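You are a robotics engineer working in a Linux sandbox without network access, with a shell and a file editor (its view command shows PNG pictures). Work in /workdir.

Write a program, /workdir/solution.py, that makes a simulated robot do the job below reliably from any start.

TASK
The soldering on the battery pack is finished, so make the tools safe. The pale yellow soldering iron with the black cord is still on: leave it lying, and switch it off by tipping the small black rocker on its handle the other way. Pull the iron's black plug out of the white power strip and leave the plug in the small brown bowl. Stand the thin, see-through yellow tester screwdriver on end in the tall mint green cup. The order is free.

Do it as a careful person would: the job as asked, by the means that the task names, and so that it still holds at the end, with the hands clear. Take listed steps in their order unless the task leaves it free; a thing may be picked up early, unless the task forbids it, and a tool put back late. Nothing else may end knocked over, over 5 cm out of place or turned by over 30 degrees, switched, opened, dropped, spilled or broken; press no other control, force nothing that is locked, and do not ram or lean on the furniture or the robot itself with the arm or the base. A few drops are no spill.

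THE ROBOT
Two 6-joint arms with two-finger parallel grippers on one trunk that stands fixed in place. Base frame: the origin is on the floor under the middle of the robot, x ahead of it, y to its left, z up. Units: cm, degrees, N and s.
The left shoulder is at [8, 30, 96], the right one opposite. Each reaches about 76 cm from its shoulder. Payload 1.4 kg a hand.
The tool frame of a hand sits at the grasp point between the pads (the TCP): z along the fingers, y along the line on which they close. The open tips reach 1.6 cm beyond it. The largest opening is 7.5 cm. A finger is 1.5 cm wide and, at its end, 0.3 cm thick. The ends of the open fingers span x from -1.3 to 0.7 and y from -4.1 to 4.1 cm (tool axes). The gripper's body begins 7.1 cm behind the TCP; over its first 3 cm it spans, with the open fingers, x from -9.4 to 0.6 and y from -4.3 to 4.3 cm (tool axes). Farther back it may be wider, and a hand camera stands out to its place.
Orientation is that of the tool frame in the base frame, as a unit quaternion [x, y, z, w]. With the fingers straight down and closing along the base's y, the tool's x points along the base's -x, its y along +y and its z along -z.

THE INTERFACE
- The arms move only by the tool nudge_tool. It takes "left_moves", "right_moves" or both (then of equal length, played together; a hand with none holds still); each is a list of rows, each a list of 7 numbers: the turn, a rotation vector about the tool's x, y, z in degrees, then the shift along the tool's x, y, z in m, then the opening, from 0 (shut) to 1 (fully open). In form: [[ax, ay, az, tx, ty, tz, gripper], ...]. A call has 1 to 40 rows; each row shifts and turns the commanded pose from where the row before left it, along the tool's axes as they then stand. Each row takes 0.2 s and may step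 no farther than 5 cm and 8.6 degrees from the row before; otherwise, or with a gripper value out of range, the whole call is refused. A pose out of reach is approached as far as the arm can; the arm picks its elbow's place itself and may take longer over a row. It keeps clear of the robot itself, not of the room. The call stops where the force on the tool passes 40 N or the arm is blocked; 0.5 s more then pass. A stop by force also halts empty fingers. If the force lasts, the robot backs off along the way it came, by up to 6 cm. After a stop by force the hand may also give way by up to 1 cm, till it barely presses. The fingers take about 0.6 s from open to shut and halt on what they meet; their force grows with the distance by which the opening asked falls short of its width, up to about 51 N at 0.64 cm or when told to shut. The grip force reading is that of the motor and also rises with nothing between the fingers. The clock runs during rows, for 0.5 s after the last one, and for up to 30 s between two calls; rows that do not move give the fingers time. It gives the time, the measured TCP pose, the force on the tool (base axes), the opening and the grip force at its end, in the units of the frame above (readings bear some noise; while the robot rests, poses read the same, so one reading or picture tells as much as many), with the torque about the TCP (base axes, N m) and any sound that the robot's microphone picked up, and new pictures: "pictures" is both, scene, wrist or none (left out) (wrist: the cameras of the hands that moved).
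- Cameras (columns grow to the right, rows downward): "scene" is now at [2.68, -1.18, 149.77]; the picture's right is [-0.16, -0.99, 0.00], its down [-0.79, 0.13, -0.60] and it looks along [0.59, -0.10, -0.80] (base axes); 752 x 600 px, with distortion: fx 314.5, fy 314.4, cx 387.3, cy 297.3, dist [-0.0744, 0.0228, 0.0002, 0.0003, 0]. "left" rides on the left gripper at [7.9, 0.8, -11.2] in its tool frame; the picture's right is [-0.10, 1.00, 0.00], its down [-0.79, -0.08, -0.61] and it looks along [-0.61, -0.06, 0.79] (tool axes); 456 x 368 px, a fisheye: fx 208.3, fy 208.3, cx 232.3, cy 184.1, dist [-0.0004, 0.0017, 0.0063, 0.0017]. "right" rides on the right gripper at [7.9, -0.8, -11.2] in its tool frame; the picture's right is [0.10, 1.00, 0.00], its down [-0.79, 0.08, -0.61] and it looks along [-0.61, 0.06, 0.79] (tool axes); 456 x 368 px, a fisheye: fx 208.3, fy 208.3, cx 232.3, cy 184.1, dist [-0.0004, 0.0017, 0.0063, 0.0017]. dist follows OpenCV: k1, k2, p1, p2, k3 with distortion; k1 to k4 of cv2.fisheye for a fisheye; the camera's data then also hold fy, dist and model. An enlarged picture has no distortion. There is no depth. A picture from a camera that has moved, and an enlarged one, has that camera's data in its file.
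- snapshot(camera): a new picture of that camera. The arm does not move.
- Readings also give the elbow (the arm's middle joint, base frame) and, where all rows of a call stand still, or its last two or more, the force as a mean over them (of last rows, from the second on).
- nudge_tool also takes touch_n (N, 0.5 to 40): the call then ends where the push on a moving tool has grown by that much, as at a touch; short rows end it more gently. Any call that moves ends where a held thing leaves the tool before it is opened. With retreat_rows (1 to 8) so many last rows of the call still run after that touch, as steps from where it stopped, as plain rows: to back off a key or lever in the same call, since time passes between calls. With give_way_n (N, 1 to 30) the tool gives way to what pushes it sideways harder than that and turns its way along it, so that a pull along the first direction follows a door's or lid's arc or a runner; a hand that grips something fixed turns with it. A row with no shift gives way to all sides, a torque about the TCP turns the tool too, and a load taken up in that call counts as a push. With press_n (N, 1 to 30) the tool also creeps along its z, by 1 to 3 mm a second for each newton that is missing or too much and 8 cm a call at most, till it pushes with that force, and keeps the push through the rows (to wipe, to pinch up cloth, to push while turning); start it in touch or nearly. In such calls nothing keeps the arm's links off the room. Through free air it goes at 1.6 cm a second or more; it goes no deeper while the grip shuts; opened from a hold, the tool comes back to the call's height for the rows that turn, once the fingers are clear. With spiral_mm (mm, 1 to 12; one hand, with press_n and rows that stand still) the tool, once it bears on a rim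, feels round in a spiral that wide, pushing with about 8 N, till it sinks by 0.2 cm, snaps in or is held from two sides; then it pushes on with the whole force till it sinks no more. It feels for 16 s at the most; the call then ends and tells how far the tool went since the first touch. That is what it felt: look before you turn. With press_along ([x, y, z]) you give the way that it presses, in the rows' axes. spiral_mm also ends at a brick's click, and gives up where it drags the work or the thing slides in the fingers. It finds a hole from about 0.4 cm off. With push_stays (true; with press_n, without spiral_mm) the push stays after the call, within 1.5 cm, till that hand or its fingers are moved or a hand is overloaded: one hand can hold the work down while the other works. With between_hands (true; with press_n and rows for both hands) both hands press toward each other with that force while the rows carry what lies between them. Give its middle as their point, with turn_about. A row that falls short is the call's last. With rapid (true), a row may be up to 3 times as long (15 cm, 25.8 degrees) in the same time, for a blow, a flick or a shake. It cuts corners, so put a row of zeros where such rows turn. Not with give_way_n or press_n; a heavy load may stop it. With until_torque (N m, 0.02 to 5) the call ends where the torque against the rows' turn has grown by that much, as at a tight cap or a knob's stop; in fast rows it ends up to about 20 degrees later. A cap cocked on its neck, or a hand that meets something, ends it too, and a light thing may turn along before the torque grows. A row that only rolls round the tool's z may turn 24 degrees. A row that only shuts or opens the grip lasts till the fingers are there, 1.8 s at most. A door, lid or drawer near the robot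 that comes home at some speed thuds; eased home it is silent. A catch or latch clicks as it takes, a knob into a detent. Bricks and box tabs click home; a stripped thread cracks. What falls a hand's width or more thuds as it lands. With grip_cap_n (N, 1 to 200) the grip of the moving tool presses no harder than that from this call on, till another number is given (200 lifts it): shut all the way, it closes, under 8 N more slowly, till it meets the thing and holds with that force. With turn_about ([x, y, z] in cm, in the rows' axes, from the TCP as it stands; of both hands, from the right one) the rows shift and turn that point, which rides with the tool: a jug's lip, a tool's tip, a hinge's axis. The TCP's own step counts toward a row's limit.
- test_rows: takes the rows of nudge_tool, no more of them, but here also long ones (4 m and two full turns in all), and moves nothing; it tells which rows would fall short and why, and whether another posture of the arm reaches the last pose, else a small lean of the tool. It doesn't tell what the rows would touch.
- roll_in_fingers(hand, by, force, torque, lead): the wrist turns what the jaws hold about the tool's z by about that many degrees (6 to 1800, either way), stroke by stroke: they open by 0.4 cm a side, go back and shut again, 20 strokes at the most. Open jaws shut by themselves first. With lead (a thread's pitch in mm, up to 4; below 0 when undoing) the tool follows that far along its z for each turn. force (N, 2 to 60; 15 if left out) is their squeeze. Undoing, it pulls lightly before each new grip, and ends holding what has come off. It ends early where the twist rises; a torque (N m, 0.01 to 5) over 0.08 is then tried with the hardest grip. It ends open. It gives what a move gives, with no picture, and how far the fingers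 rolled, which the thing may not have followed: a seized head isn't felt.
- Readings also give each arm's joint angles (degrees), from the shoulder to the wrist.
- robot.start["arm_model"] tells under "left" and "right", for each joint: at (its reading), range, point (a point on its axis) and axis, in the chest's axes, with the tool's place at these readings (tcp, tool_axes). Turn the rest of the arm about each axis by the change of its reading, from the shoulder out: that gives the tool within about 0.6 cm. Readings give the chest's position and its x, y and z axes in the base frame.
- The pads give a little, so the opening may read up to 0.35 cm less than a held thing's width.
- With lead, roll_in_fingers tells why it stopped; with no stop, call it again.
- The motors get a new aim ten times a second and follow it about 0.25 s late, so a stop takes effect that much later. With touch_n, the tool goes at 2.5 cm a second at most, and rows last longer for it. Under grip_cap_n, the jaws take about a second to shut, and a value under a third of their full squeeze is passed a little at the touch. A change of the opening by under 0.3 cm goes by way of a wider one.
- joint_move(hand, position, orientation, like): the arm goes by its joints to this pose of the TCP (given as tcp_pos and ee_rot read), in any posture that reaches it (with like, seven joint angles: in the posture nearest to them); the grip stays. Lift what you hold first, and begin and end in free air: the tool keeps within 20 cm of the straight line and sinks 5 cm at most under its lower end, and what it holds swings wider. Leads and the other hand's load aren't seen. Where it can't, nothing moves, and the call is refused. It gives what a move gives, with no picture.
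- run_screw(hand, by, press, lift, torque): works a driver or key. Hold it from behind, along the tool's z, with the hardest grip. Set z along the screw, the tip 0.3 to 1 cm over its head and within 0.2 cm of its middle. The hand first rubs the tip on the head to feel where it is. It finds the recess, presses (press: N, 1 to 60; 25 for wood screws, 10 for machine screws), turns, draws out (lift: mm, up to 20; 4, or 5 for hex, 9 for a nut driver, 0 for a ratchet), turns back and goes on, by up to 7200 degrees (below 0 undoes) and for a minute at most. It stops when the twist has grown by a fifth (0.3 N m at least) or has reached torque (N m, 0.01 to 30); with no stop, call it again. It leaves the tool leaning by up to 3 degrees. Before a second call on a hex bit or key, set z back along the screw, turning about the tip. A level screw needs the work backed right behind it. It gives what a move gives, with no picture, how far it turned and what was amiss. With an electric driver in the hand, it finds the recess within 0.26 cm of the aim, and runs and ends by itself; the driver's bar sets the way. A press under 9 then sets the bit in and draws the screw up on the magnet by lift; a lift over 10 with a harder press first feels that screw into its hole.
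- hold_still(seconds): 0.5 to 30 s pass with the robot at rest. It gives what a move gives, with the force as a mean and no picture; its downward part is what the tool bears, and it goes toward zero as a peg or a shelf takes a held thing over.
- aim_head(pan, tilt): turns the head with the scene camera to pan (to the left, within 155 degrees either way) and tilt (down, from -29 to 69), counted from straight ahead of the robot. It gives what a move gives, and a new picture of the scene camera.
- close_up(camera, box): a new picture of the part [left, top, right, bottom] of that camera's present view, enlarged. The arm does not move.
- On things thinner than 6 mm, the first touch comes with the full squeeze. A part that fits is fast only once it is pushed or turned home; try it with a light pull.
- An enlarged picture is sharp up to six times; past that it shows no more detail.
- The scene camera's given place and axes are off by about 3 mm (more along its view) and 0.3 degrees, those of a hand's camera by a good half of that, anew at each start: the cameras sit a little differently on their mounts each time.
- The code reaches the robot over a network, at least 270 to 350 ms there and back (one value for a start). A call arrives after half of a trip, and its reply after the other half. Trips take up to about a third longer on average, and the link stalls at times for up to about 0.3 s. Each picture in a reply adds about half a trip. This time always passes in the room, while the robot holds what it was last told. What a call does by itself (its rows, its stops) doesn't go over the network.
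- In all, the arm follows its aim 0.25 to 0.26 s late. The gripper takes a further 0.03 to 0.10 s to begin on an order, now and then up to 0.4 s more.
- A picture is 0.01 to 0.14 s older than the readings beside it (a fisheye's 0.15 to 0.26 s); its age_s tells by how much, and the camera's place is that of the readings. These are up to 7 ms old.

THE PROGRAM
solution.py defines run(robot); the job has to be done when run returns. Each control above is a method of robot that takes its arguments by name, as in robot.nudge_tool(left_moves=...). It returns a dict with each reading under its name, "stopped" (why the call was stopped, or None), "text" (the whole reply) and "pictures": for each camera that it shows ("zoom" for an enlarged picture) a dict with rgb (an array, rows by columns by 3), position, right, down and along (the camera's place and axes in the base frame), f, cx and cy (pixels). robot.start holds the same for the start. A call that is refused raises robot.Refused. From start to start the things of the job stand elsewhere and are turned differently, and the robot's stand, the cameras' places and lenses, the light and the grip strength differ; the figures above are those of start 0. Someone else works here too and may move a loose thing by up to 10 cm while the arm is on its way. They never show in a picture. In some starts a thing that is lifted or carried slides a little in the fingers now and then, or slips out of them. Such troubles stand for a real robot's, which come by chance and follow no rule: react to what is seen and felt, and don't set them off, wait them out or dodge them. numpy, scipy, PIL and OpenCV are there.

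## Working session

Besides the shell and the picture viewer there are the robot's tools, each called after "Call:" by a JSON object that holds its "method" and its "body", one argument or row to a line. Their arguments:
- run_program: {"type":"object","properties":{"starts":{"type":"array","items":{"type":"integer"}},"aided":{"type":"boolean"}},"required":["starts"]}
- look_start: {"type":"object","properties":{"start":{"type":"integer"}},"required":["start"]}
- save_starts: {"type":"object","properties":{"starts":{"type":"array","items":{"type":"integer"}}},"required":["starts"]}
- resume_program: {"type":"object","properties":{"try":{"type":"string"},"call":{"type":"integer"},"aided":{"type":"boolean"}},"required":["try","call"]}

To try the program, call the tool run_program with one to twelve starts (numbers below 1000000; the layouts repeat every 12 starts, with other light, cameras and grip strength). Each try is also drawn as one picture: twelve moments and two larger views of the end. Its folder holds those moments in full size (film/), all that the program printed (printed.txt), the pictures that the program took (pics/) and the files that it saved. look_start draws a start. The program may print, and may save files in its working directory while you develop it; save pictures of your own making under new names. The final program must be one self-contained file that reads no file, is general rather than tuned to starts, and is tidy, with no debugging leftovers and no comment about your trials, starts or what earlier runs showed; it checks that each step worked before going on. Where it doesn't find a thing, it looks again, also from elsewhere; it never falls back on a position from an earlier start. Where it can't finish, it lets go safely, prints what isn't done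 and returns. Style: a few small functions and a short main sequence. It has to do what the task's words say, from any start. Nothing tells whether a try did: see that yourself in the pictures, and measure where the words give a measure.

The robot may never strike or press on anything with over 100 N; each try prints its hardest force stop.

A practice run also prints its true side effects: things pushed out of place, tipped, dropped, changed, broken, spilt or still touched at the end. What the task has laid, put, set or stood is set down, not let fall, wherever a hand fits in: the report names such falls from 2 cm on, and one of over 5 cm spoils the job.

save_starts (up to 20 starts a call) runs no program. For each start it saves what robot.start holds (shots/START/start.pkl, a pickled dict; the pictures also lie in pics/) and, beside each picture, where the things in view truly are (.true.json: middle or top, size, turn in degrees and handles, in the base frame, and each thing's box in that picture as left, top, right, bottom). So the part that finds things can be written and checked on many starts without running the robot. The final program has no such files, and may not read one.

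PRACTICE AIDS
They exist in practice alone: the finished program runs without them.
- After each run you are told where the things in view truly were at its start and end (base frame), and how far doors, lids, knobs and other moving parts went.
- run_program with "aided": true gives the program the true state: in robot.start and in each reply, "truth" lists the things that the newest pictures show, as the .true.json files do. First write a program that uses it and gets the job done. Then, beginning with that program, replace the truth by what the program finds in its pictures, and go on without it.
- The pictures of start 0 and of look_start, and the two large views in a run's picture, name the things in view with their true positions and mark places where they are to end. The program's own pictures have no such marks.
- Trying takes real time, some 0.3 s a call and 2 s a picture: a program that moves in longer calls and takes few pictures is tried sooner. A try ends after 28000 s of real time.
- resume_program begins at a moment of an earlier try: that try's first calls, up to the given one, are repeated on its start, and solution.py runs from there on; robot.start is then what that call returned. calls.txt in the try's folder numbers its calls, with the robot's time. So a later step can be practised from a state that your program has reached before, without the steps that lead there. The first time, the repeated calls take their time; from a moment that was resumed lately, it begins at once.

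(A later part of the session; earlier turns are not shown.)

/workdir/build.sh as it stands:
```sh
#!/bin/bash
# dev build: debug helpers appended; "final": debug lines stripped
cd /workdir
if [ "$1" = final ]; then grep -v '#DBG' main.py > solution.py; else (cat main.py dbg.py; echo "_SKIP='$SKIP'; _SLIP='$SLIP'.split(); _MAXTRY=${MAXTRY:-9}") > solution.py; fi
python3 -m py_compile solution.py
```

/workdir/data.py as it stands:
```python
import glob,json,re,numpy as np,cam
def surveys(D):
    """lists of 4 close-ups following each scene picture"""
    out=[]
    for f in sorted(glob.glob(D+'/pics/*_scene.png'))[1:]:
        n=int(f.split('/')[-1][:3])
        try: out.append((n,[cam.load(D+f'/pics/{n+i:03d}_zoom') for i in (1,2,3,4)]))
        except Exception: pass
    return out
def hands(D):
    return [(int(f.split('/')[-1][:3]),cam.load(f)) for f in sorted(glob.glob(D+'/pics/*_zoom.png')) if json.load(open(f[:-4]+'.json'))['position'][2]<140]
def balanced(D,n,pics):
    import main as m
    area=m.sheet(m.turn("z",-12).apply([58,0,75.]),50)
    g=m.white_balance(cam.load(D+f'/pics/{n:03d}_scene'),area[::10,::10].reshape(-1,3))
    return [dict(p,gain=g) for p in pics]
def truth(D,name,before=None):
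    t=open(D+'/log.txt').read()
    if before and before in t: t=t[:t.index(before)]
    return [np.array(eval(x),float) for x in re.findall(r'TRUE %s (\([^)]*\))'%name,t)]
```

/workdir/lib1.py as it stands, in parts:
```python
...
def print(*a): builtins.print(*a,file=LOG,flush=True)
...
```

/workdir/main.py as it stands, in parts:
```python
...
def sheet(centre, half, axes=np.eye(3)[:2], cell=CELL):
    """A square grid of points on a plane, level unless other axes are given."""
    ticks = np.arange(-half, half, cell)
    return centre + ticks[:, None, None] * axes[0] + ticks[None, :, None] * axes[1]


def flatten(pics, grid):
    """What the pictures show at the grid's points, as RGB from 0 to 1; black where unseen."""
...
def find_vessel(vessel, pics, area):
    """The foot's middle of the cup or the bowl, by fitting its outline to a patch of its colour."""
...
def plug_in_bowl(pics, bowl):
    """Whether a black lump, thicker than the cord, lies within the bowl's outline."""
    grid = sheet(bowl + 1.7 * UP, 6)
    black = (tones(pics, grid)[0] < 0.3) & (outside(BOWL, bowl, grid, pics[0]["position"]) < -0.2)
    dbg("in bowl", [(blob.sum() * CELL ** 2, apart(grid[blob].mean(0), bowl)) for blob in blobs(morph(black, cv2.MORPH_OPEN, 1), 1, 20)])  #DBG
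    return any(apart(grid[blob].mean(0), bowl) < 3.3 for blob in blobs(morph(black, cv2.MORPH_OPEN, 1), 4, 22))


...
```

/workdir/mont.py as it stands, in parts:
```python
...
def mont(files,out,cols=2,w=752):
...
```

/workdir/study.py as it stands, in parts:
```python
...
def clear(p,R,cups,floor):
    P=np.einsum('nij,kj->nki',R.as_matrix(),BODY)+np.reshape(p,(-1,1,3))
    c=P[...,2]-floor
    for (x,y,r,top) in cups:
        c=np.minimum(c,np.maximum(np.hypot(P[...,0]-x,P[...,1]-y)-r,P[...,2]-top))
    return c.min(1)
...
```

View /workdir/runs/034_start6112/film.png

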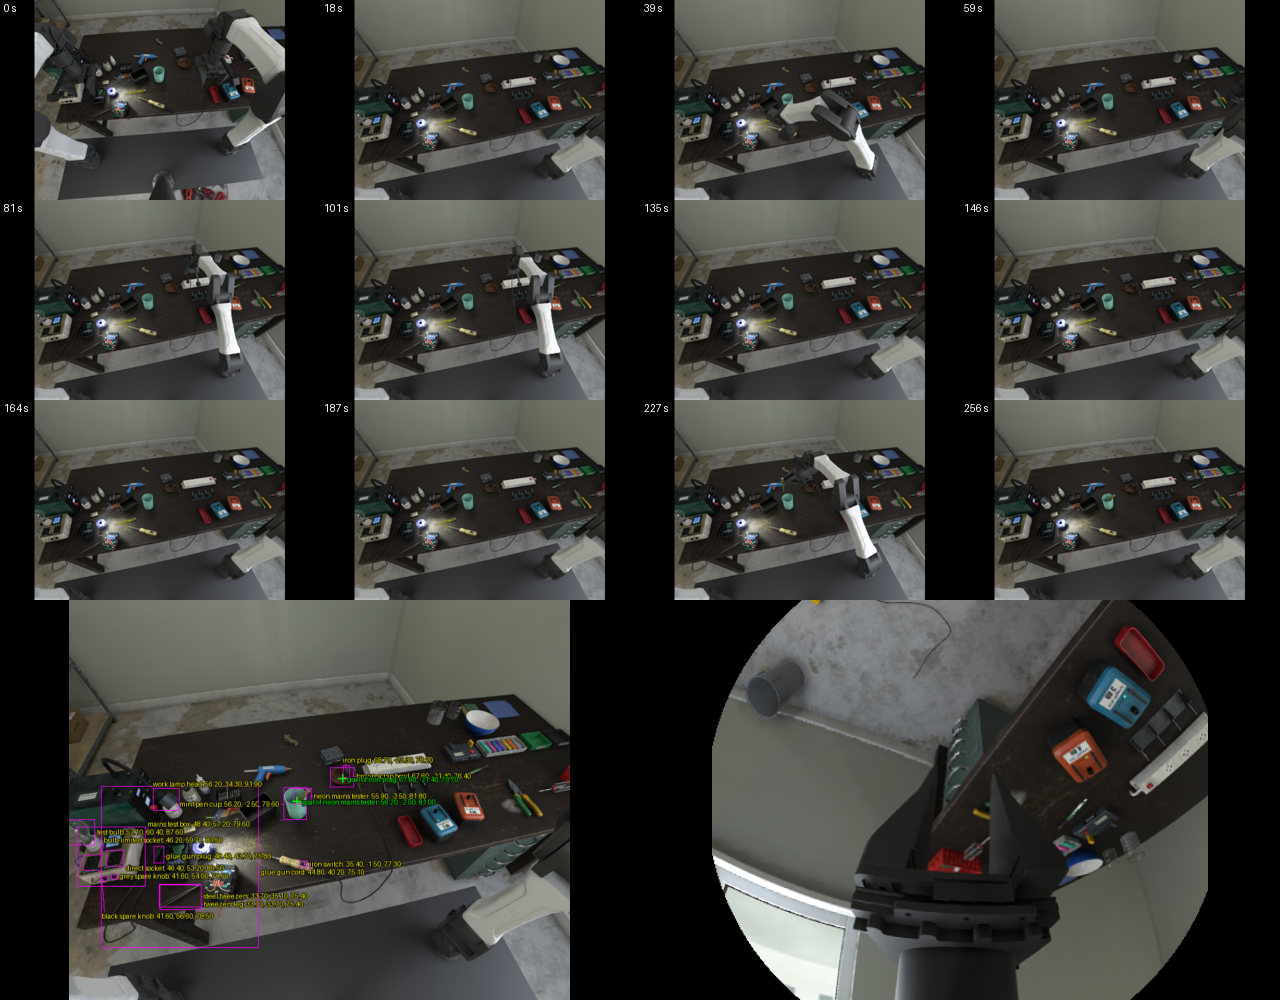

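```bash
cd /workdir && cat > t16.py <<'E'
import data, main as m, numpy as np, cv2, sys, mont, glob, json
sys.argv=['',''];import st
ims=[]
D='runs/034_start6112'
S=data.surveys(D); print(len(S))
for s in (S[2],S[-1]):
    pics=data.balanced(D,*s); c=m.find_vessel(m.BOWL,pics,m.sheet(np.r_[67.6,-21.4,75],22)); st.LOG.clear(); print(c,m.plug_in_bowl(pics,c),st.LOG)
    im=m.flatten(pics,m.sheet(np.r_[67.6,-21.4,77],9,cell=0.04)); ims.append((np.clip(im*1.8,0,1)[::-1,::-1,::-1]*255).astype(np.uint8))
for D in ('runs/034_start6117','runs/034_start6105'):
  S=data.surveys(D)
  for s in S[2:4]:
    pics=data.balanced(D,*s)
    im=m.flatten(pics,m.sheet(np.r_[66,-36,77],14,cell=0.06)); ims.append((np.clip(im*1.2,0,1)[::-1,::-1,::-1]*255).astype(np.uint8))
mont.mont(ims,'pics/a.png',3,450)
E
python3 t16.py; cat runs/034_start6112/calls.txt | sed -n 28,60p | tr '\n' ';'; cat runs/034_start6105/calls.txt | sed -n 28,60p | tr '\n' ';'
```

```text
8
[ 67.79 -21.18  75.  ] False [('in bowl', [(np.float64(7.404800000000001), np.float64(3.3497785474861455))])]
[ 67.79 -21.19  75.  ] False [('in bowl', [(np.float64(7.404800000000001), np.float64(3.353454236287261))])]
28 66.8 s close_up;29 73.0 s nudge_tool;30 77.4 s nudge_tool;31 81.5 s nudge_tool;32 81.8 s close_up;33 84.7 s nudge_tool;34 86.1 s nudge_tool;35 86.5 s close_up;36 88.9 s nudge_tool;37 90.7 s nudge_tool;38 92.2 s nudge_tool;39 93.4 s nudge_tool;40 95.5 s nudge_tool;41 100.5 s nudge_tool;42 107.2 s nudge_tool;43 107.6 s close_up;44 110.4 s nudge_tool;45 112.7 s nudge_tool;46 114.4 s nudge_tool;47 115.9 s nudge_tool;48 117.2 s nudge_tool;49 119.3 s nudge_tool;50 122.8 s nudge_tool;51 126.7 s nudge_tool;52 134.7 s nudge_tool;53 136.1 s aim_head;54 136.7 s close_up;55 137.2 s close_up;56 137.8 s close_up;57 138.3 s close_up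;58 144.4 s nudge_tool;59 145.9 s aim_head;60 146.5 s close_up;28 61.6 s nudge_tool;29 65.7 s nudge_tool;30 70.4 s nudge_tool;31 70.7 s close_up;32 73.2 s nudge_tool;33 73.5 s close_up;34 75.9 s nudge_tool;35 77.5 s nudge_tool;36 79.0 s nudge_tool;37 80.2 s nudge_tool;38 82.2 s nudge_tool;39 87.3 s nudge_tool;40 92.0 s nudge_tool;41 92.3 s close_up;42 95.3 s nudge_tool;43 97.4 s nudge_tool;44 101.7 s nudge_tool;45 107.4 s nudge_tool;46 108.7 s aim_head;47 109.2 s close_up;48 109.7 s close_up;49 110.2 s close_up;50 110.7 s close_up;51 119.2 s nudge_tool;52 123.6 s nudge_tool;53 124.0 s close_up;54 126.6 s nudge_tool;55 128.0 s nudge_tool;56 130.2 s nudge_tool;57 131.8 s nudge_tool;58 133.5 s nudge_tool;59 135.7 s nudge_tool;60 139.3 s nudge_tool;
```

View /workdir/pics/a.png

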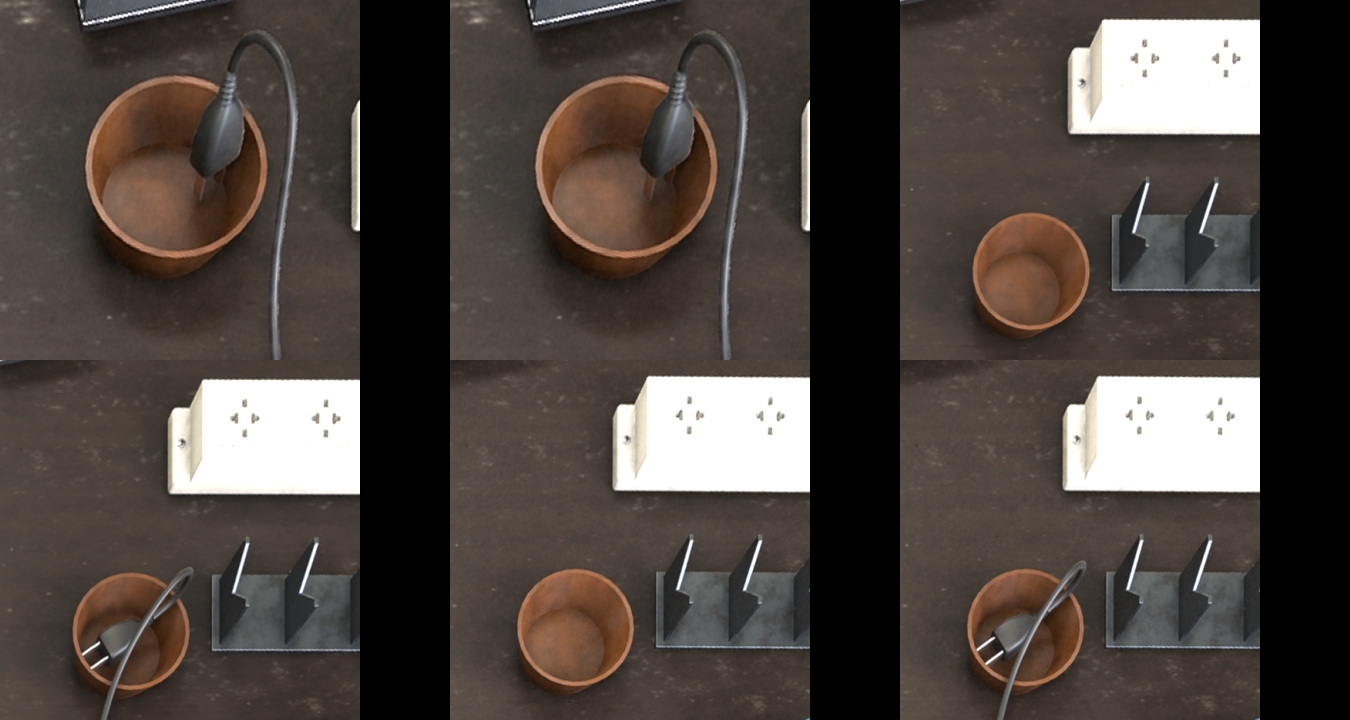

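```bash
cd /workdir && cat dbg.py; cat lg.sh; SKIP="switch_off stow_tester" ./build.sh
```

```text
_LOG = open("log.txt", "w")
_N = [0]
np.set_printoptions(precision=2, suppress=True, linewidth=250, legacy="1.25")
def dbg(*a):
    print(*[round(float(v), 2) if isinstance(v, (float, np.floating)) else v for v in a], file=_LOG, flush=True)
def dbgimg(name, im):
    _N[0] += 1
    cv2.imwrite(f"{name}_{_N[0]}.jpg", np.clip(im[..., ::-1] * 255, 0, 255).astype(np.uint8))
def dbgmove(arm, n):
    r = arm.reply
    extra = [l for l in r["text"].split("\n") if not l.startswith(("left_", "right_", "chest", "head", "clock", "right joints", "left joints"))]
    dbg("  mv", r["clock"], arm.side[0], n, arm.pos, "F", np.array(r[arm.side + "_force"]), "w", arm.width, r["stopped"] or "", *extra)
def dbgpic(arm, box):
    arm.robot.close_up(camera=arm.side, box=box)
def dbgscene(arm, p):
    arm.bench.look_at(p)
import warnings; warnings.filterwarnings("ignore", message="Gimbal")
class dbgwrap:
    NAMES = {"iron plug": "plug", "brown scrap bowl": "bowl", "neon mains tester": "tester", "mint pen cup": "cup", "soldering iron": "iron"}
    def __init__(s, robot):
        s.r, s.start, s.Refused, s.n, s.last = robot, robot.start, robot.Refused, 0, {}
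        s.note(robot.start)
    def note(s, reply):
        for t in reply.get("truth") or []:
            if t["name"] in s.NAMES:
                v = (*t["centre"], t.get("yaw", 0), t.get("tilt", 0))
                o = s.last.get(t["name"])
                if o is None or np.abs((np.array(v) - o) / [1, 1, 1, 10, 10]).max() > 0.25:
                    s.last[t["name"]] = v
                    dbg("    TRUE", s.NAMES[t["name"]], v, t.get("foot_top_z"))
    def __getattr__(s, name):
        def call(**k):
            s.n += 1
            reply = getattr(s.r, name)(**k)
            if name != "nudge_tool":
                s.note(reply)
            if name == "close_up" and k["camera"] != "scene":
                dbg("  pic call", s.n)
            return reply
        return call
def dbgslip(place, arm, goal, what):
    if what in _SLIP:
        _SLIP.remove(what)
        rng = np.random.default_rng(int(1000 * abs(sum(place.bench.robot.start["right_tcp_pos"]))))
        part = rng.uniform(0, 0.9)
        if what == "plug":
            way = (goal - arm.pos) / apart(goal, arm.pos)
            arm.line(level(arm.pos + max(0, part - 0.3) * 8 * way, arm.pos[2] - 4.5))
        else:
            pos, rot, cost = cup_options(arm, arm.held, goal)
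            pos, rot = best(arm, pos, rot, 13, 3, cost)
            a = arm.joints(pos + 13 * UP, rot)[0][0]
            arm.swing(arm.angles + part * (a - arm.angles))
        arm.grip(4)
        arm.line(arm.pos - arm.rot.apply(1 * UP) + 3 * UP)
        raise Setback("test slip")

def dbgshift(place, name, found):
    if found is None or "mv_" + name not in _SLIP:
        return found
    _SLIP.remove("mv_" + name)
    rng = np.random.default_rng(int(1000 * abs(sum(place.bench.robot.start["right_tcp_pos"]))) + len(name))
    p = found.pos if isinstance(found, Thing) else found
    for _ in range(200):
        d = turn("z", rng.uniform(0, 360)).apply([rng.uniform(3, 10), 0, 0])
        if place.bench.room[place.bench.cells(p + d)] > 3 and apart(p + d, place.arms[0].base) < 68 and p[0] + d[0] > 30:
            break
    dbg("FAKE SHIFT", name, d)
    if isinstance(found, Thing):
        return Thing(p + d, found.axis)
    place.bench.vessels[CUP if name == "cup" else BOWL] = p + d
    return p + d
#!/bin/bash
# lg.sh dir from to
awk "/==== STEP $2/{p=1} /==== STEP ${3:-zzz}/{p=0} p" $1/log.txt | grep -v '^vessel\|strip?\|tester?\|^swing\|iron?\|grain\|pic call' | sed 's/  */ /g; s/\[ /[/g; s/Thing(pos=array//; s/, axis=array//' | cut -c1-140
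```

Call:
{"method": "run_program", "body": {
  "starts": [6117,6105,6112]
}}

```text
start 6117: the program ran to its end; ended at 111 s after 50 calls; force stops 1, the hardest at 40 N; side effects: none; picture: runs/035_start6117/film.png
truly, at the start (base frame, cm): iron switch middle [40.5, -6.4, 77.3], turned to 12.0 degrees (shut -12.0, open 12.0); iron plug middle [74.5, -40.5, 79.6], turned -90.0 degrees; brown scrap bowl middle [58.7, -32.1, 76.4], turned 178.0 degrees; neon mains tester middle [51.3, 9.4, 75.7], turned -81.0 degrees; mint pen cup middle [63.6, -7.8, 79.6], turned -137.0 degrees; yellow balance wire middle [37.8, 19.0, 79.5]; white balance wire middle [37.2, 16.5, 79.7]; red power lead middle [32.5, 16.2, 79.0]; tweezers leg middle [38.7, 28.7, 75.4], turned to -0.0 degrees (shut 0.0, open 5.0); steel tweezers middle [38.7, 30.1, 75.4], turned -69.0 degrees; grey power lead middle [45.9, 24.1, 77.9]; bare battery pack middle [39.7, 17.4, 77.3], turned -106.0 degrees; work lamp head middle [61.2, 29.3, 91.9], turned to -0.0 degrees (shut -35.0, open 35.0); solder wire middle [51.3, 24.2, 78.0]; soldering iron middle [42.8, -1.7, 76.0], turned -118.0 degrees; battery case lid middle [50.2, 32.2, 76.5], turned 88.0 degrees
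truly, at the end (base frame, cm): iron switch middle [40.4, -6.4, 77.3], turned to 12.0 degrees (shut -12.0, open 12.0); iron plug middle [59.0, -31.7, 76.5], turned -148.0 degrees; brown scrap bowl middle [58.7, -32.1, 76.4], turned 178.0 degrees; neon mains tester middle [51.3, 9.4, 75.7], turned -81.0 degrees; mint pen cup middle [63.6, -7.8, 79.6], turned -137.0 degrees; black spare knob middle [46.6, 51.6, 78.5], turned to -0.0 degrees (shut -135.0, open 135.0); grey spare knob middle [46.6, 49.0, 78.5], turned to -0.0 degrees (shut -135.0, open 135.0); bulb-limited socket middle [51.2, 54.7, 80.5], turned -88.0 degrees; direct socket middle [51.4, 48.2, 80.5], turned -88.0 degrees; test bulb middle [57.1, 55.4, 87.6], turned -88.0 degrees; mains test box middle [53.4, 52.2, 79.6], turned -88.0 degrees; finished battery pack middle [45.0, -52.0, 78.6], turned -80.0 degrees; tweezers leg middle [38.7, 28.7, 75.4], turned to -0.0 degrees (shut 0.0, open 5.0); steel tweezers middle [38.7, 30.1, 75.4], turned -69.0 degrees; glue gun cord middle [49.8, 35.2, 75.1]; glue gun plug middle [53.4, 38.7, 75.8], turned -98.0 degrees
truly, parts that move: iron switch turns from -12 (shut) to 12 (open) degrees: 12 at the start, 12 to 12 on the way, 12 at the end; tweezers leg turns from 0 (shut) to 5 (open) degrees: -0 at the start, -0 to -0 on the way, -0 at the end; work lamp head turns from -35 (shut) to 35 (open) degrees: -0 at the start, -0 to -0 on the way, -0 at the end; grey spare knob turns from -135 (shut) to 135 (open) degrees: -0 at the start, -0 to -0 on the way, -0 at the end; black spare knob turns from -135 (shut) to 135 (open) degrees: -0 at the start, -0 to -0 on the way, -0 at the end; power strip switch turns from -12 (shut) to 12 (open) degrees: 12 at the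 start, 12 to 12 on the way, 12 at the end
unplug: the hand was stopped
Not done: switching the iron off
Done: leaving its plug in the bowl
Not done: standing the tester in the cup

start 6105: the program ran to its end; ended at 76 s after 38 calls; force stops 0; side effects: none; picture: runs/035_start6105/film.png
truly, at the start (base frame, cm): iron switch middle [40.5, -6.4, 77.3], turned to 12.0 degrees (shut -12.0, open 12.0); iron plug middle [74.5, -40.5, 79.6], turned -90.0 degrees; brown scrap bowl middle [58.7, -32.1, 76.4], turned 178.0 degrees; neon mains tester middle [51.3, 9.4, 75.7], turned -81.0 degrees; mint pen cup middle [63.6, -7.8, 79.6], turned -137.0 degrees; white balance wire middle [37.2, 16.5, 79.7]; red power lead middle [32.5, 16.2, 79.0]; tweezers leg middle [38.7, 28.7, 75.4], turned to -0.0 degrees (shut 0.0, open 5.0); steel tweezers middle [38.7, 30.1, 75.4], turned -69.0 degrees; grey power lead middle [45.9, 24.1, 77.9]; bare battery pack middle [39.7, 17.4, 77.3], turned -106.0 degrees; work lamp head middle [61.2, 29.4, 91.9], turned to -0.0 degrees (shut -35.0, open 35.0); pink wire offcut middle [47.1, 25.0, 75.1]; solder wire middle [51.3, 24.2, 78.0]; battery case lid middle [50.2, 32.2, 76.5], turned 88.0 degrees; glue gun cord middle [49.8, 35.2, 75.1]
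truly, at the end (base frame, cm): iron switch middle [40.5, -6.4, 77.3], turned to 12.0 degrees (shut -12.0, open 12.0); iron plug middle [59.7, -32.5, 76.8], turned -147.0 degrees; brown scrap bowl middle [58.7, -32.1, 76.4], turned 178.0 degrees; neon mains tester middle [51.3, 9.4, 75.7], turned -81.0 degrees; mint pen cup middle [63.6, -7.8, 79.6], turned -137.0 degrees; black spare knob middle [46.5, 51.6, 78.5], turned to -0.0 degrees (shut -135.0, open 135.0); grey spare knob middle [46.6, 49.0, 78.5], turned to -0.0 degrees (shut -135.0, open 135.0); bulb-limited socket middle [51.2, 54.7, 80.5], turned -88.0 degrees; direct socket middle [51.4, 48.2, 80.5], turned -88.0 degrees; test bulb middle [57.0, 55.4, 87.6], turned -88.0 degrees; mains test box middle [53.4, 52.2, 79.6], turned -88.0 degrees; finished battery pack middle [45.0, -52.0, 78.6], turned -80.0 degrees; tweezers leg middle [38.7, 28.7, 75.4], turned to -0.0 degrees (shut 0.0, open 5.0); steel tweezers middle [38.7, 30.1, 75.4], turned -69.0 degrees; glue gun cord middle [49.8, 35.2, 75.1]; glue gun plug middle [53.4, 38.7, 75.8], turned -98.0 degrees
truly, parts that move: iron switch turns from -12 (shut) to 12 (open) degrees: 12 at the start, 12 to 12 on the way, 12 at the end; tweezers leg turns from 0 (shut) to 5 (open) degrees: -0 at the start, -0 to -0 on the way, -0 at the end; work lamp head turns from -35 (shut) to 35 (open) degrees: -0 at the start, -0 to -0 on the way, -0 at the end; black spare knob turns from -135 (shut) to 135 (open) degrees: -0 at the start, -0 to -0 on the way, -0 at the end; grey spare knob turns from -135 (shut) to 135 (open) degrees: -0 at the start, -0 to -0 on the way, -0 at the end; power strip switch turns from -12 (shut) to 12 (open) degrees: 12 at the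 start, 12 to 12 on the way, 12 at the end
Not done: switching the iron off
Done: leaving its plug in the bowl
Not done: standing the tester in the cup

start 6112: the program ran to its end; ended at 77 s after 38 calls; force stops 0; side effects: none; picture: runs/035_start6112/film.png
truly, at the start (base frame, cm): iron switch middle [35.5, -1.4, 77.3], turned to 12.0 degrees (shut -12.0, open 12.0); iron plug middle [69.5, -35.5, 79.6], turned -90.0 degrees; brown scrap bowl middle [67.6, -21.4, 76.4], turned 12.0 degrees; neon mains tester middle [46.3, 14.4, 75.7], turned -81.0 degrees; mint pen cup middle [56.2, -2.5, 79.6], turned 158.0 degrees; yellow balance wire middle [32.8, 24.0, 79.5]; white balance wire middle [32.2, 21.5, 79.7]; red power lead middle [27.5, 21.2, 79.0]; grey power lead middle [40.9, 29.1, 77.9]; bare battery pack middle [34.7, 22.4, 77.3], turned -106.0 degrees; tweezers leg middle [33.7, 33.7, 75.4], turned to -0.0 degrees (shut 0.0, open 5.0); work lamp head middle [56.2, 34.3, 91.9], turned to -0.0 degrees (shut -35.0, open 35.0); steel tweezers middle [33.7, 35.1, 75.4], turned -69.0 degrees; solder wire middle [46.3, 29.2, 78.0]; pink wire offcut middle [42.1, 30.0, 75.1]; solder spool middle [47.5, 29.0, 76.3], turned -90.0 degrees
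truly, at the end (base frame, cm): iron switch middle [35.5, -1.4, 77.3], turned to 12.0 degrees (shut -12.0, open 12.0); iron plug middle [68.7, -22.2, 77.0], turned -56.0 degrees; brown scrap bowl middle [67.6, -21.4, 76.4], turned 12.0 degrees; neon mains tester middle [46.3, 14.4, 75.7], turned -81.0 degrees; mint pen cup middle [56.2, -2.5, 79.6], turned 158.0 degrees; grey spare knob middle [41.6, 54.0, 78.5], turned to -0.0 degrees (shut -135.0, open 135.0); black spare knob middle [41.6, 56.6, 78.5], turned to -0.0 degrees (shut -135.0, open 135.0); direct socket middle [46.4, 53.2, 80.5], turned -88.0 degrees; test bulb middle [52.1, 60.4, 87.6], turned -88.0 degrees; bulb-limited socket middle [46.2, 59.7, 80.5], turned -88.0 degrees; steel tweezers middle [33.7, 35.1, 75.4], turned -69.0 degrees; tweezers leg middle [33.7, 33.7, 75.4], turned to -0.0 degrees (shut 0.0, open 5.0); mains test box middle [48.4, 57.2, 79.6], turned -88.0 degrees; glue gun cord middle [44.8, 40.2, 75.1]; glue gun plug middle [48.4, 43.7, 75.8], turned -98.0 degrees; finished battery pack middle [40.0, -47.0, 78.6], turned -80.0 degrees
truly, parts that move: iron switch turns from -12 (shut) to 12 (open) degrees: 12 at the start, 12 to 12 on the way, 12 at the end; tweezers leg turns from 0 (shut) to 5 (open) degrees: -0 at the start, -0 to -0 on the way, -0 at the end; work lamp head turns from -35 (shut) to 35 (open) degrees: -0 at the start, -0 to -0 on the way, -0 at the end; grey spare knob turns from -135 (shut) to 135 (open) degrees: -0 at the start, -0 to -0 on the way, -0 at the end; black spare knob turns from -135 (shut) to 135 (open) degrees: -0 at the start, -0 to -0 on the way, -0 at the end; power strip switch turns from -12 (shut) to 12 (open) degrees: 12 at the start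, 12 to 12 on the way, 12 at the end; glue gun trigger turns from 0 (shut) to 20 (open) degrees: -0 at the start, -0 to -0 on the way, -0 at the end
Not done: switching the iron off
Done: leaving its plug in the bowl
Not done: standing the tester in the cup
```

```bash
cd /workdir && for s in 6117 6105 6112; do echo == $s; ./lg.sh runs/035_start$s unplug | cut -c1-200 | head -48; done
```

```text
== 6117
==== STEP unplug 0
FOUND bowl [58.41 -31.98 75. ]
FOUND plug ([74.49, -40.62, 78.1 ])([0., -1., 0.]))
 mv 18.4 r 5 [16.62 -59.17 102.36] F [-0.5 1.6 -0.5] w 4.99 
best right [74. -40.46 79.79] -18.0 54.0 [-7.02 74.78 27.56 24.16 8.87 6.51] 0.62 1.17
 mv 22.5 r 16 [36.86 -33.46 102.37] F [-3.9 -0.3 -2.7] w 4.99 
 mv 27.3 r 19 [73.8 -40.37 87.41] F [-14.1 1.3 -0.4] w 4.99 
look right True [-0.53 0.42 -1.45 0.93 3.45 -1.11] tcp [73.8 -40.37 87.41]
best right [74. -40.46 79.79] -18.0 54.0 [-7.47 72.16 32.06 18.54 7.86 5.21] 0.95 1.17
 mv 30.2 r 4 [74.18 -40.33 83.97] F [11.9 -1.8 -0.6] w 4.99 
look right True [-0.12 0.67 -1.67 0.84 3.37 -1.31] tcp [74.71 -40.75 85.42]
best right [74. -40.46 79.79] -18.0 54.0 [-7.82 70.53 34.78 17.53 7.35 4.96] 0.95 1.17
 mv 32.8 r 3 [73.75 -40.37 82.04] F [8.8 -0.3 -1.3] w 4.99 
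 mv 34.2 r 3 [74.3 -40.45 82.28] F [5.4 -0.4 0. ] w 4.99 
 mv 35.9 r 4 [74.07 -40.57 80.73] F [-11.1 1.9 2.1] w 4.99 
 mv 37.4 r 3 [73.89 -40.49 79.67] F [-5.5 0.6 1.5] w 4.99 
 mv 39.5 r 5 [73.95 -40.29 79.61] F [-7. 1.4 2.2] w 2.52 
 mv 45.1 r 21 [73.7 -40.2 87.43] F [-2.4 -0.3 -1.9] w 2.5 heard: pop
best right [57.91 -31.78 78.01] 3.56 11.76 [-5.39 60.21 41.78 62.99 -1.61 26.87] 2.0 -0.16
 mv 49.7 r 18 [58.66 -33.33 84.51] F [11. -1.7 -1. ] w 2.5 
look right True [-1.16 0.39 -0.54 -0.64 2.55 -1.19] tcp [58.78 -34. 86.18]
RECHECK [58.21 -32.11 75. ]
held Rod(foot=array([2.04, 0.06, 2.23])([0.81, 0. , 0.59]), length=5.7) Rod(foot=array([2.04, 0.06, 2.23]), axis=array([0.81, 0. , 0.59]), l
 mv 53.0 r 3 [56.81 -32.94 83.88] F [9.9 -1.7 -1. ] w 2.5 stopped in row 3 (right hand): the force on the tool passed its limit at 40 N (the
SETBACK unplug the hand was stopped
 mv 55.0 r 6 [57.01 -32.94 88.16] F [4.6 -0.4 -0.7] w 2.5 stops so far: 1, the hardest at 40 N
 mv 59.4 r 17 [36.2 -31.33 102.34] F [3.6 -1.3 1.6] w 2.5 stops so far: 1, the hardest at 40 N
 mv 65.0 r 24 [15.34 -58.91 101.4 ] F [0.4 -1.1 -0.4] w 2.5 stops so far: 1, the hardest at 40 N
==== STEP unplug 1
FOUND bowl [58.43 -31.99 75. ]
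best right [58.18 -31.51 78.01] -36.44 11.76 [-4.8 61.23 42.57 63.56 5.07 67.13] 2.0 -0.22
 mv 77.5 r 26 [38.24 -29.81 102.65] F [-1.5 -0.4 -2.1] w 2.47 stops so far: 1, the hardest at 40 N
 mv 82.0 r 18 [58.98 -33.59 87.96] F [-9.9 0.9 -2.3] w 2.45 stops so far: 1, the hardest at 40 N
look right True [-0.43 0.31 -0.73 -0.38 3.27 -1.23] tcp [60.14 -33.98 88.5 ]
RECHECK [58.51 -31.89 75. ]
held Rod(foot=array([2.04, 0.06, 2.23])([0.81, 0. , 0.59]), length=5.7) Rod(foot=array([2.04, 0.06, 2.23]), axis=array([0.81, 0. , 0.59]), l
 mv 85.2 r 4 [58.47 -33.71 84.71] F [14.5 -2.5 -0.2] w 2.45 stops so far: 1, the hardest at 40 N
 mv 86.7 r 3 [58.56 -33.69 85.83] F [6.3 -1.5 0.1] w 2.45 stops so far: 1, the hardest at 40 N
 mv 89.1 r 7 [58.21 -31.6 81.71] F [13.6 -1.6 -1.6] w 2.45 stops so far: 1, the hardest at 40 N
 mv 90.8 r 4 [58.6 -31.61 80.18] F [3.3 -0.6 0.5] w 2.45 stops so far: 1, the hardest at 40 N
 mv 92.5 r 4 [58.23 -31.59 78.31] F [-6.1 -0.1 0.1] w 2.42 stops so far: 1, the hardest at 40 N
 mv 94.9 r 5 [58.23 -31.6 78.31] F [-6.3 1. 0.7] w 3.53 stops so far: 1, the hardest at 40 N
 mv 99.0 r 14 [58.47 -31.63 88.59] F [-1.5 0.3 -1.3] w 3.53 stops so far: 1, the hardest at 40 N
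 mv 102.3 r 12 [39.54 -28.6 102.81] F [2.9 0. 0.5] w 3.53 stops so far: 1, the hardest at 40 N
 mv 107.0 r 19 [16.04 -59. 101.53] F [1.3 -0.4 1.2] w 3.53 stops so far: 1, the hardest at 40 N
FOUND bowl [58.43 -31.99 75. ]
in bowl [(9.9008, 0.46901152427258114), (1.6960000000000002, 4.284813255569349)]
marks 0.94 False [39.92 -6.25 77.45]
== 6105
==== STEP unplug 0
FOUND bowl [58.71 -31.53 75. ]
FOUND plug ([74.72, -40.21, 78.1 ])([0., -1., 0.]))
 mv 17.5 r 5 [16.73 -59.17 102.41] F [1. -0.1 0.6] w 5.0 
best right [74.18 -40.04 79.75] -18.0 56.0 [-6.49 73.47 31.71 19.36 9.52 6.49] 0.49 1.18
 mv 21.6 r 16 [36.77 -33.2 102.24] F [-5.4 0.7 -3.5] w 5.0 
 mv 26.3 r 19 [74.14 -40.05 88.37] F [-10.2 0.8 0.3] w 5.0 
look right True [-0.06 0.7 -1.49 1.14 3.16 -1.83] tcp [74.14 -40.05 88.37]
best right [74.23 -40.05 79.79] -18.0 54.0 [-7.46 71.25 33.66 18.05 7.42 4.59] 0.94 1.17
 mv 29.1 r 4 [74.31 -39.81 84.57] F [5.6 -0.2 1.7] w 5.0 
look right True [0.01 1.05 -1.55 1.1 3.24 -1.7 ] tcp [74.37 -40.51 86.06]
best right [74.23 -40.05 79.79] -18.0 54.0 [-7.8 71.06 33.97 17.84 7.21 4.52] 0.94 1.17
 mv 31.8 r 4 [74.4 -40.17 83. ] F [2.8 -0.5 1.6] w 5.0 
 mv 33.4 r 4 [74.15 -40.11 80.55] F [-6.8 1.6 2.1] w 5.0 
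 mv 34.7 r 2 [74.18 -39.93 79.62] F [1.2 -0.4 1.1] w 5.0 
 mv 36.7 r 5 [74.26 -39.97 79.63] F [-5.3 1.6 1.3] w 2.51 
 mv 42.2 r 21 [74.08 -39.93 88.08] F [-6.7 0.5 -1.3] w 2.51 heard: pop
best right [58.42 -31.04 78. ] -16.44 11.76 [-4.9 58.77 44.97 61.32 2.75 46.49] 2.0 -0.14
 mv 47.4 r 21 [59.49 -33.2 86.09] F [-9.8 1.5 -2.4] w 2.51 
look right True [-0.4 0.77 -0.6 -0.28 3.43 -1.73] tcp [59.48 -34.25 87.64]
RECHECK [58.71 -31.54 75. ]
held Rod(foot=array([2.01, -0.1 , 2.21])([0.81, 0. , 0.59]), length=5.7) Rod(foot=array([2.01, -0.1 , 2.21]), axis=array([0.81, 0. , 0.59]),
 mv 50.2 r 3 [59.64 -33.02 86.31] F [-10.8 0.5 -1.3] w 2.51 
 mv 52.4 r 7 [58.15 -31.01 80.34] F [3.7 0.1 0. ] w 2.5 
 mv 53.9 r 3 [58.22 -30.89 79.21] F [3.6 -1.1 -1.7] w 2.5 
 mv 55.3 r 3 [58.82 -31.04 78.92] F [3.2 -0.8 0.3] w 2.5 
 mv 56.7 r 3 [58.6 -31.03 78.39] F [0.1 -0.2 0.4] w 2.5 
 mv 58.1 r 2 [58.51 -31.15 78.03] F [6.3 -0.3 0.1] w 2.5 
 mv 60.6 r 5 [58.44 -31.07 77.98] F [-6.4 -0.1 0.8] w 3.6 
 mv 64.6 r 13 [58.48 -31.18 88.19] F [-14.7 2.2 -3.5] w 3.6 
 mv 67.8 r 12 [38.18 -29.04 101.72] F [4.7 0.2 1.7] w 3.6 
 mv 72.3 r 18 [16.45 -58.66 101.53] F [1.6 -4.4 2.6] w 3.6 
FOUND bowl [58.7 -31.53 75. ]
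in bowl [(11.3536, 0.7727534205598338)]
marks 0.93 False [40.36 -5.8 77.45]
marks 0.51 True [40.36 -5.8 77.45]
marks 0.47 False [99.05 -10.12 77.45]
marks 0.48 True [99.05 -10.12 77.45]
marks 0.36 False [43.42 -54.66 77.45]
marks 0.44 True [43.42 -54.66 77.45]
marks 0.93 False [40.36 -5.8 77.45]
marks 0.51 True [40.36 -5.8 77.45]
marks 0.49 False [99.08 -9.96 77.45]
marks 0.49 True [99.08 -9.96 77.45]
marks 0.36 False [43.42 -54.66 77.45]
marks 0.44 True [43.42 -54.66 77.45]
marks 0.93 False [40.36 -5.8 77.45]
marks 0.51 True [40.36 -5.8 77.45]
== 6112
==== STEP unplug 0
FOUND bowl [67.84 -21.2 75. ]
FOUND plug ([69.82, -35.38, 78.1 ])([0., -1., 0.]))
 mv 17.6 r 5 [16.8 -59.3 102.2] F [0.8 -0.9 -0.8] w 5.0 
best right [69.55 -35.38 79.93] 0.0 44.0 [-5.57 65.21 40.35 30.58 -3.87 -4.01] 1.88 0.22
 mv 22.0 r 17 [36.85 -33.35 102.36] F [-4.1 -0.4 -3.2] w 5.0 
 mv 26.3 r 17 [69.4 -35.3 88.44] F [-9.9 0.8 -0.6] w 5.0 
look right True [0.22 0.39 -0.9 -1.08 3.28 1.88] tcp [69.4 -35.3 88.44]
best right [69.6 -35.38 79.96] 0.0 42.0 [-6.04 62.85 43.54 28.46 -3.77 -2.15] 2.0 0.21
 mv 29.4 r 4 [69.67 -35.06 84.1 ] F [6.8 -0.5 -0.5] w 5.0 
look right True [0.22 0.62 -0.96 -0.99 3.17 2.12] tcp [69.45 -35.45 85. ]
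best right [69.6 -35.38 79.96] 0.0 42.0 [-6.22 62.95 43.15 28.85 -3.66 -2.17] 2.0 0.21
 mv 32.2 r 3 [69.47 -35.46 81.98] F [7.2 -0.3 -1.5] w 5.0 
 mv 33.7 r 3 [69.74 -35.5 81.92] F [-2.3 0. 0.4] w 5.0 
 mv 35.4 r 4 [69.91 -35.46 80.68] F [-2.7 0.6 2.6] w 5.0 
 mv 36.7 r 2 [69.63 -35.46 79.79] F [-7.2 0.2 2.1] w 5.0 
 mv 38.7 r 5 [69.69 -35.23 79.87] F [-7.1 1.2 0.9] w 2.2 
 mv 44.3 r 21 [69.46 -35.05 88.14] F [-7.7 -0.2 -2. ] w 2.2 heard: pop
best right [67.51 -20.5 78.22] 23.14 40.22 [3.04 62.53 48.87 26.46 -12.07 29.68] 2.0 0.27
 mv 48.0 r 13 [67.98 -22.99 86.8 ] F [-7.9 0.3 1.3] w 2.2 
look right True [0.22 0.12 -0.96 -1.57 2.58 1.75] tcp [67.76 -23.61 87.76]
RECHECK [67.8 -21.19 75. ]
held Rod(foot=array([1.93, 0.08, 2.42])([0.67, 0. , 0.74]), length=5.7) Rod(foot=array([1.93, 0.08, 2.42]), axis=array([0.67, 0. , 0.74]), l
 mv 51.6 r 3 [67.94 -22.66 85.92] F [-9.3 -0.5 -0.4] w 2.2 
 mv 54.0 r 7 [67.49 -20.39 82.12] F [2.3 -0.1 1.4] w 2.2 
 mv 55.6 r 4 [67.6 -20.42 79.62] F [0.4 0. 1.2] w 2.2 
 mv 57.1 r 3 [67.7 -20.39 78.51] F [-2.8 -1.5 1.9] w 2.2 
 mv 59.7 r 5 [67.66 -20.41 78.41] F [-3.4 -0.7 2.7] w 3.39 
 mv 63.7 r 13 [67.5 -20.52 86.51] F [-0.1 0.2 -1.9] w 3.39 
 mv 68.0 r 17 [38. -25.76 101.36] F [3.4 0.7 1.7] w 3.39 
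 mv 72.8 r 19 [17.17 -59.2 101.13] F [2.8 -3.8 1.7] w 3.39 
FOUND bowl [67.83 -21.17 75. ]
in bowl [(10.9696, 0.9058598193793774)]
marks 0.86 False [35.26 -1.18 77.45]
marks 0.58 True [35.26 -1.18 77.45]
marks 0.47 False [94. -5.13 77.45]
marks 0.5 True [94. -5.13 77.45]
marks 0.88 False [35.25 -1.18 77.45]
marks 0.58 True [35.25 -1.18 77.45]
marks 0.35 False [47.2 11.26 77.45]
marks 0.49 True [47.2 11.26 77.45]
FOUND iron Rocker(pos=array([35.32, -1.42, 77.69])([-0.47, -0.88, 0. ]), off=False)
FOUND bowl [67.83 -21.17 75. ]
in bowl [(10.9696, 0.9058598193793774)]
FOUND cup [56.39 -2.17 75. ]
in cup 0.0
```

```bash
cd /workdir && grep -n "stopped in row" runs/035_start6117/log.txt | cut -c1-700; grep -l "stopped in row" runs/*/log.txt | while read f; do echo $f; grep "stopped in row" $f | cut -c1-330; done | tail -40; cat w.py w2.py | head -60
```

```text
44:  mv 53.0 r 3 [ 56.81 -32.94  83.88] F [ 9.9 -1.7 -1. ] w 2.5 stopped in row 3 (right hand): the force on the tool passed its limit at 40 N (the readings are from after the stop); the commanded pose is now the measured one stops so far: 1, the hardest at 40 N stopped in row 3 (right hand): the force on the tool passed its limit at 40 N (the readings are from after the stop); the commanded pose is now the measured one
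runs/011_start123/log.txt
  mv 103.0 r 2 [ 68.99 -39.09  86.04] F [-1.2  0.8 -0.3] w 0.0 stopped in row 1 (right hand): the held thing left the tool; the commanded pose is now the measured one stopped in row 1 (right hand): the held thing left the tool; the commanded pose is now the measured one
runs/011_start125/log.txt
  mv 173.1 r 70 [48.59  2.3  88.66] F [-1.3 -1.  -0.1] w 0.0 stopped in row 19 (right hand): the held thing left the tool; the commanded pose is now the measured one heard: thud, thud stopped in row 19 (right hand): the held thing left the tool; the commanded pose is now the measured one
runs/015_start153/log.txt
  mv 155.8 r 24 [ 68.68 -38.21  90.88] F [-6.7  1.3 -1.2] w 0.0 stopped in row 14 (right hand): the held thing left the tool; the commanded pose is now the measured one heard: pop stopped in row 14 (right hand): the held thing left the tool; the commanded pose is now the measured one
runs/017_start157/log.txt
  mv 42.5 r 22 [ 64.75 -41.48  86.43] F [ 1.5 -0.3 -0.6] w 0.0 stopped in row 18 (right hand): the held thing left the tool; the commanded pose is now the measured one heard: pop stopped in row 18 (right hand): the held thing left the tool; the commanded pose is now the measured one
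  mv 138.0 r 5 [ 69.69 -38.93  77.6 ] F [-1.4  0.5  0.9] w 0.0 stopped in row 5 (right hand): the arm was blocked (hand on something outside); the commanded pose is now the measured one stops so far: 1 stopped in row 5 (right hand): the arm was blocked (hand on something outside); the commanded pose is now the measured one
runs/017_start159/log.txt
  mv 95.7 r 5 [ 74.46 -36.04  78.91] F [-2.8 -0.3  0.8] w 4.22 stopped in row 5 (right hand): the force on the tool passed its limit at 40 N (the readings are from after the stop); the commanded pose is now the measured one stops so far: 1, the hardest at 40 N stopped in row 5 (right hand): the force on the tool passed its limit
  mv 146.0 r 3 [ 73.87 -34.38  78.49] F [ 3.2  0.3 -0.5] w 4.22 stopped in row 3 (right hand): the arm was blocked; the commanded pose is now the measured one stops so far: 2, the hardest at 40 N stopped in row 3 (right hand): the arm was blocked; the commanded pose is now the measured one
runs/017_start162/log.txt
  mv 93.0 r 5 [ 78.01 -43.46  80.36] F [-6.8  1.5  1.9] w 4.22 stopped in row 5 (right hand): the arm was blocked (hand on something outside); the commanded pose is now the measured one stops so far: 1 stopped in row 5 (right hand): the arm was blocked (hand on something outside); the commanded pose is now the measured one
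  mv 143.1 r 4 [ 79.45 -43.13  80.99] F [-9.5  2.4  3. ] w 4.22 stopped in row 4 (right hand): the arm was blocked (hand on something outside); the commanded pose is now the measured one stops so far: 2 stopped in row 4 (right hand): the arm was blocked (hand on something outside); the commanded pose is now the measured one
runs/017_start164/log.txt
  mv 91.5 r 4 [ 66.39 -36.08  79.88] F [3.4 1.5 2.8] w 4.2 stopped in row 4 (right hand): the arm was blocked (hand on something outside); the commanded pose is now the measured one stops so far: 1 stopped in row 4 (right hand): the arm was blocked (hand on something outside); the commanded pose is now the measured one
  mv 137.7 r 4 [ 66.88 -35.91  79.77] F [-15.7   1.8   3.1] w 4.2 stopped in row 4 (right hand): the arm was blocked (hand on something outside); the commanded pose is now the measured one stops so far: 2 stopped in row 4 (right hand): the arm was blocked (hand on something outside); the commanded pose is now the measured one
  mv 182.7 r 4 [ 66.68 -36.04  79.89] F [5.1 1.5 3. ] w 4.2 stopped in row 4 (right hand): the arm was blocked (hand on something outside); the commanded pose is now the measured one stops so far: 3 stopped in row 4 (right hand): the arm was blocked (hand on something outside); the commanded pose is now the measured one
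  mv 232.3 r 4 [ 67.17 -35.99  79.98] F [3.9 0.6 2.6] w 4.2 stopped in row 4 (right hand): the arm was blocked (hand on something outside); the commanded pose is now the measured one stops so far: 4 stopped in row 4 (right hand): the arm was blocked (hand on something outside); the commanded pose is now the measured one
runs/017_start167/log.txt
  mv 93.4 r 4 [ 68.59 -29.55  78.15] F [ 0.3 -0.3  1.8] w 4.21 stopped in row 3 (right hand): the force on the tool passed its limit at 40 N (the readings are from after the stop); the commanded pose is now the measured one stops so far: 1, the hardest at 40 N stopped in row 3 (right hand): the force on the tool passed its limit
runs/022_start200/log.txt
  mv 99.8 r 22 [ 64.35 -40.87  86.3 ] F [-0.6 -0.6  0.4] w 0.0 stopped in row 18 (right hand): the held thing left the tool; the commanded pose is now the measured one heard: pop stopped in row 18 (right hand): the held thing left the tool; the commanded pose is now the measured one
runs/023_start215/log.txt
  mv 134.2 r 10 [47.1   8.04 82.43] F [-0.6 -0.7 -0.3] w 0.0 stopped in row 10 (right hand): the held thing left the tool; the commanded pose is now the measured one stopped in row 10 (right hand): the held thing left the tool; the commanded pose is now the measured one
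runs/035_start6117/log.txt
  mv 53.0 r 3 [ 56.81 -32.94  83.88] F [ 9.9 -1.7 -1. ] w 2.5 stopped in row 3 (right hand): the force on the tool passed its limit at 40 N (the readings are from after the stop); the commanded pose is now the measured one stops so far: 1, the hardest at 40 N stopped in row 3 (right hand): the force on the tool passed its limit 
import sys,glob,json,mont
# montage of hand pictures of a run
D=sys.argv[1]; fs=sorted(glob.glob(D+'/pics/*_zoom.png'))
out=[f for f in fs if json.load(open(f[:-4]+'.json'))['position'][2]<140]
a,b=(int(sys.argv[2]),int(sys.argv[3])) if len(sys.argv)>3 else (0,99)
print(len(out)); mont.mont(out[a:b],'pics/a.png',5,380)
# hand close-ups taken right after shutting on the plug
import sys,glob,re,json,mont,data
out=[]
for D in sys.argv[1:]:
    H=[(n,p) for n,p in data.hands(D)]; f0=H[0][1]['f']
    out+=[D+'/pics/%03d_zoom.png'%n for n,p in H if 1.1<p['f']/f0<2 and p["position"][1]<-40.5 and p['position'][2]>80][:2]
mont.mont(out,'pics/a.png',4,600)
```

```bash
cd /workdir && sed -n 15,30p runs/035_start6117/calls.txt; grep -n "pic call" runs/035_start6117/log.txt | head; sed -n 34,46p runs/035_start6117/log.txt | cut -c1-220; ls runs/035_start6117/film
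```

```text
15 34.2 s nudge_tool
16 35.9 s nudge_tool
17 37.4 s nudge_tool
18 39.5 s nudge_tool
19 39.9 s close_up
20 45.1 s nudge_tool
21 49.7 s nudge_tool
22 50.1 s close_up
23 53.0 s nudge_tool
24 55.0 s nudge_tool
25 59.4 s nudge_tool
26 65.0 s nudge_tool
27 66.4 s aim_head
28 67.0 s close_up
29 67.6 s close_up
30 68.1 s close_up
19:  pic call 11
24:  pic call 13
33:  pic call 19
38:  pic call 22
61:  pic call 34
72:  pic call 40
74:  pic call 42
  mv 45.1 r 21 [ 73.7  -40.2   87.43] F [-2.4 -0.3 -1.9] w 2.5  heard: pop
best right [ 57.91 -31.78  78.01] 3.56 11.76 [-5.39 60.21 41.78 62.99 -1.61 26.87] 2.0 -0.16
swing [-7.8  65.49 26.31 32.23  6.72  5.05] [-6.74 67.34  9.94 87.75 -1.96 25.57] -0.4
  mv 49.7 r 18 [ 58.66 -33.33  84.51] F [11.  -1.7 -1. ] w 2.5 
  pic call 22
  grain 5 530
look right True [-1.16  0.39 -0.54 -0.64  2.55 -1.19] tcp [ 58.78 -34.    86.18]
vessel 2.7 [[0.95, 58.21, -32.11], [0.95, 58.21, -32.11], [0.95, 58.21, -32.11]]
RECHECK [ 58.21 -32.11  75.  ]
held Rod(foot=array([2.04, 0.06, 2.23]), axis=array([0.81, 0.  , 0.59]), length=5.7) Rod(foot=array([2.04, 0.06, 2.23]), axis=array([0.81, 0.  , 0.59]), length=5.7)
  mv 53.0 r 3 [ 56.81 -32.94  83.88] F [ 9.9 -1.7 -1. ] w 2.5 stopped in row 3 (right hand): the force on the tool passed its limit at 40 N (the readings are from after the stop); the commanded pose is now the measured o
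SETBACK unplug the hand was stopped
  mv 55.0 r 6 [ 57.01 -32.94  88.16] F [ 4.6 -0.4 -0.7] w 2.5  stops so far: 1, the hardest at 40 N
00_0s.png
01_10s.png
02_18s.png
03_33s.png
04_45s.png
05_53s.png
06_65s.png
07_66s.png
08_85s.png
09_99s.png
10_107s.png
11_111s.png
```

```bash
cd /workdir && cat > t17.py <<'E'
import data, main as m, numpy as np, cv2, sys, mont, glob, json
A=sys.argv[1:]; sys.argv=['',''];import st
ims=[]
lo=int(A[0]); lay=[int(x) for x in A[1].split(',')]
for l in lay:
  for D in sorted(glob.glob('runs/*')):
    if int(D[5:8])<lo or int(D[5:8]) in (20,21,24,25) or int(D.split('start')[1])%12!=l: continue
    S=data.surveys(D)
    if not S: continue
    pics=data.balanced(D,*S[-1]); t=st.L[l][1]
    im=m.flatten(pics,m.sheet(np.r_[t,77],7,cell=0.06)); im=(np.clip(im*1.4,0,1)[::-1,::-1,::-1]*255).astype(np.uint8).copy()
    cv2.putText(im,D[5:8]+' '+D[14:]+' L%d'%l,(2,14),0,0.5,(0,255,255)); ims.append(im)
mont.mont(ims,'pics/a.png',8,190); print(len(ims))
E
python3 t17.py 18 3,4,6,10
```

```text
24
```

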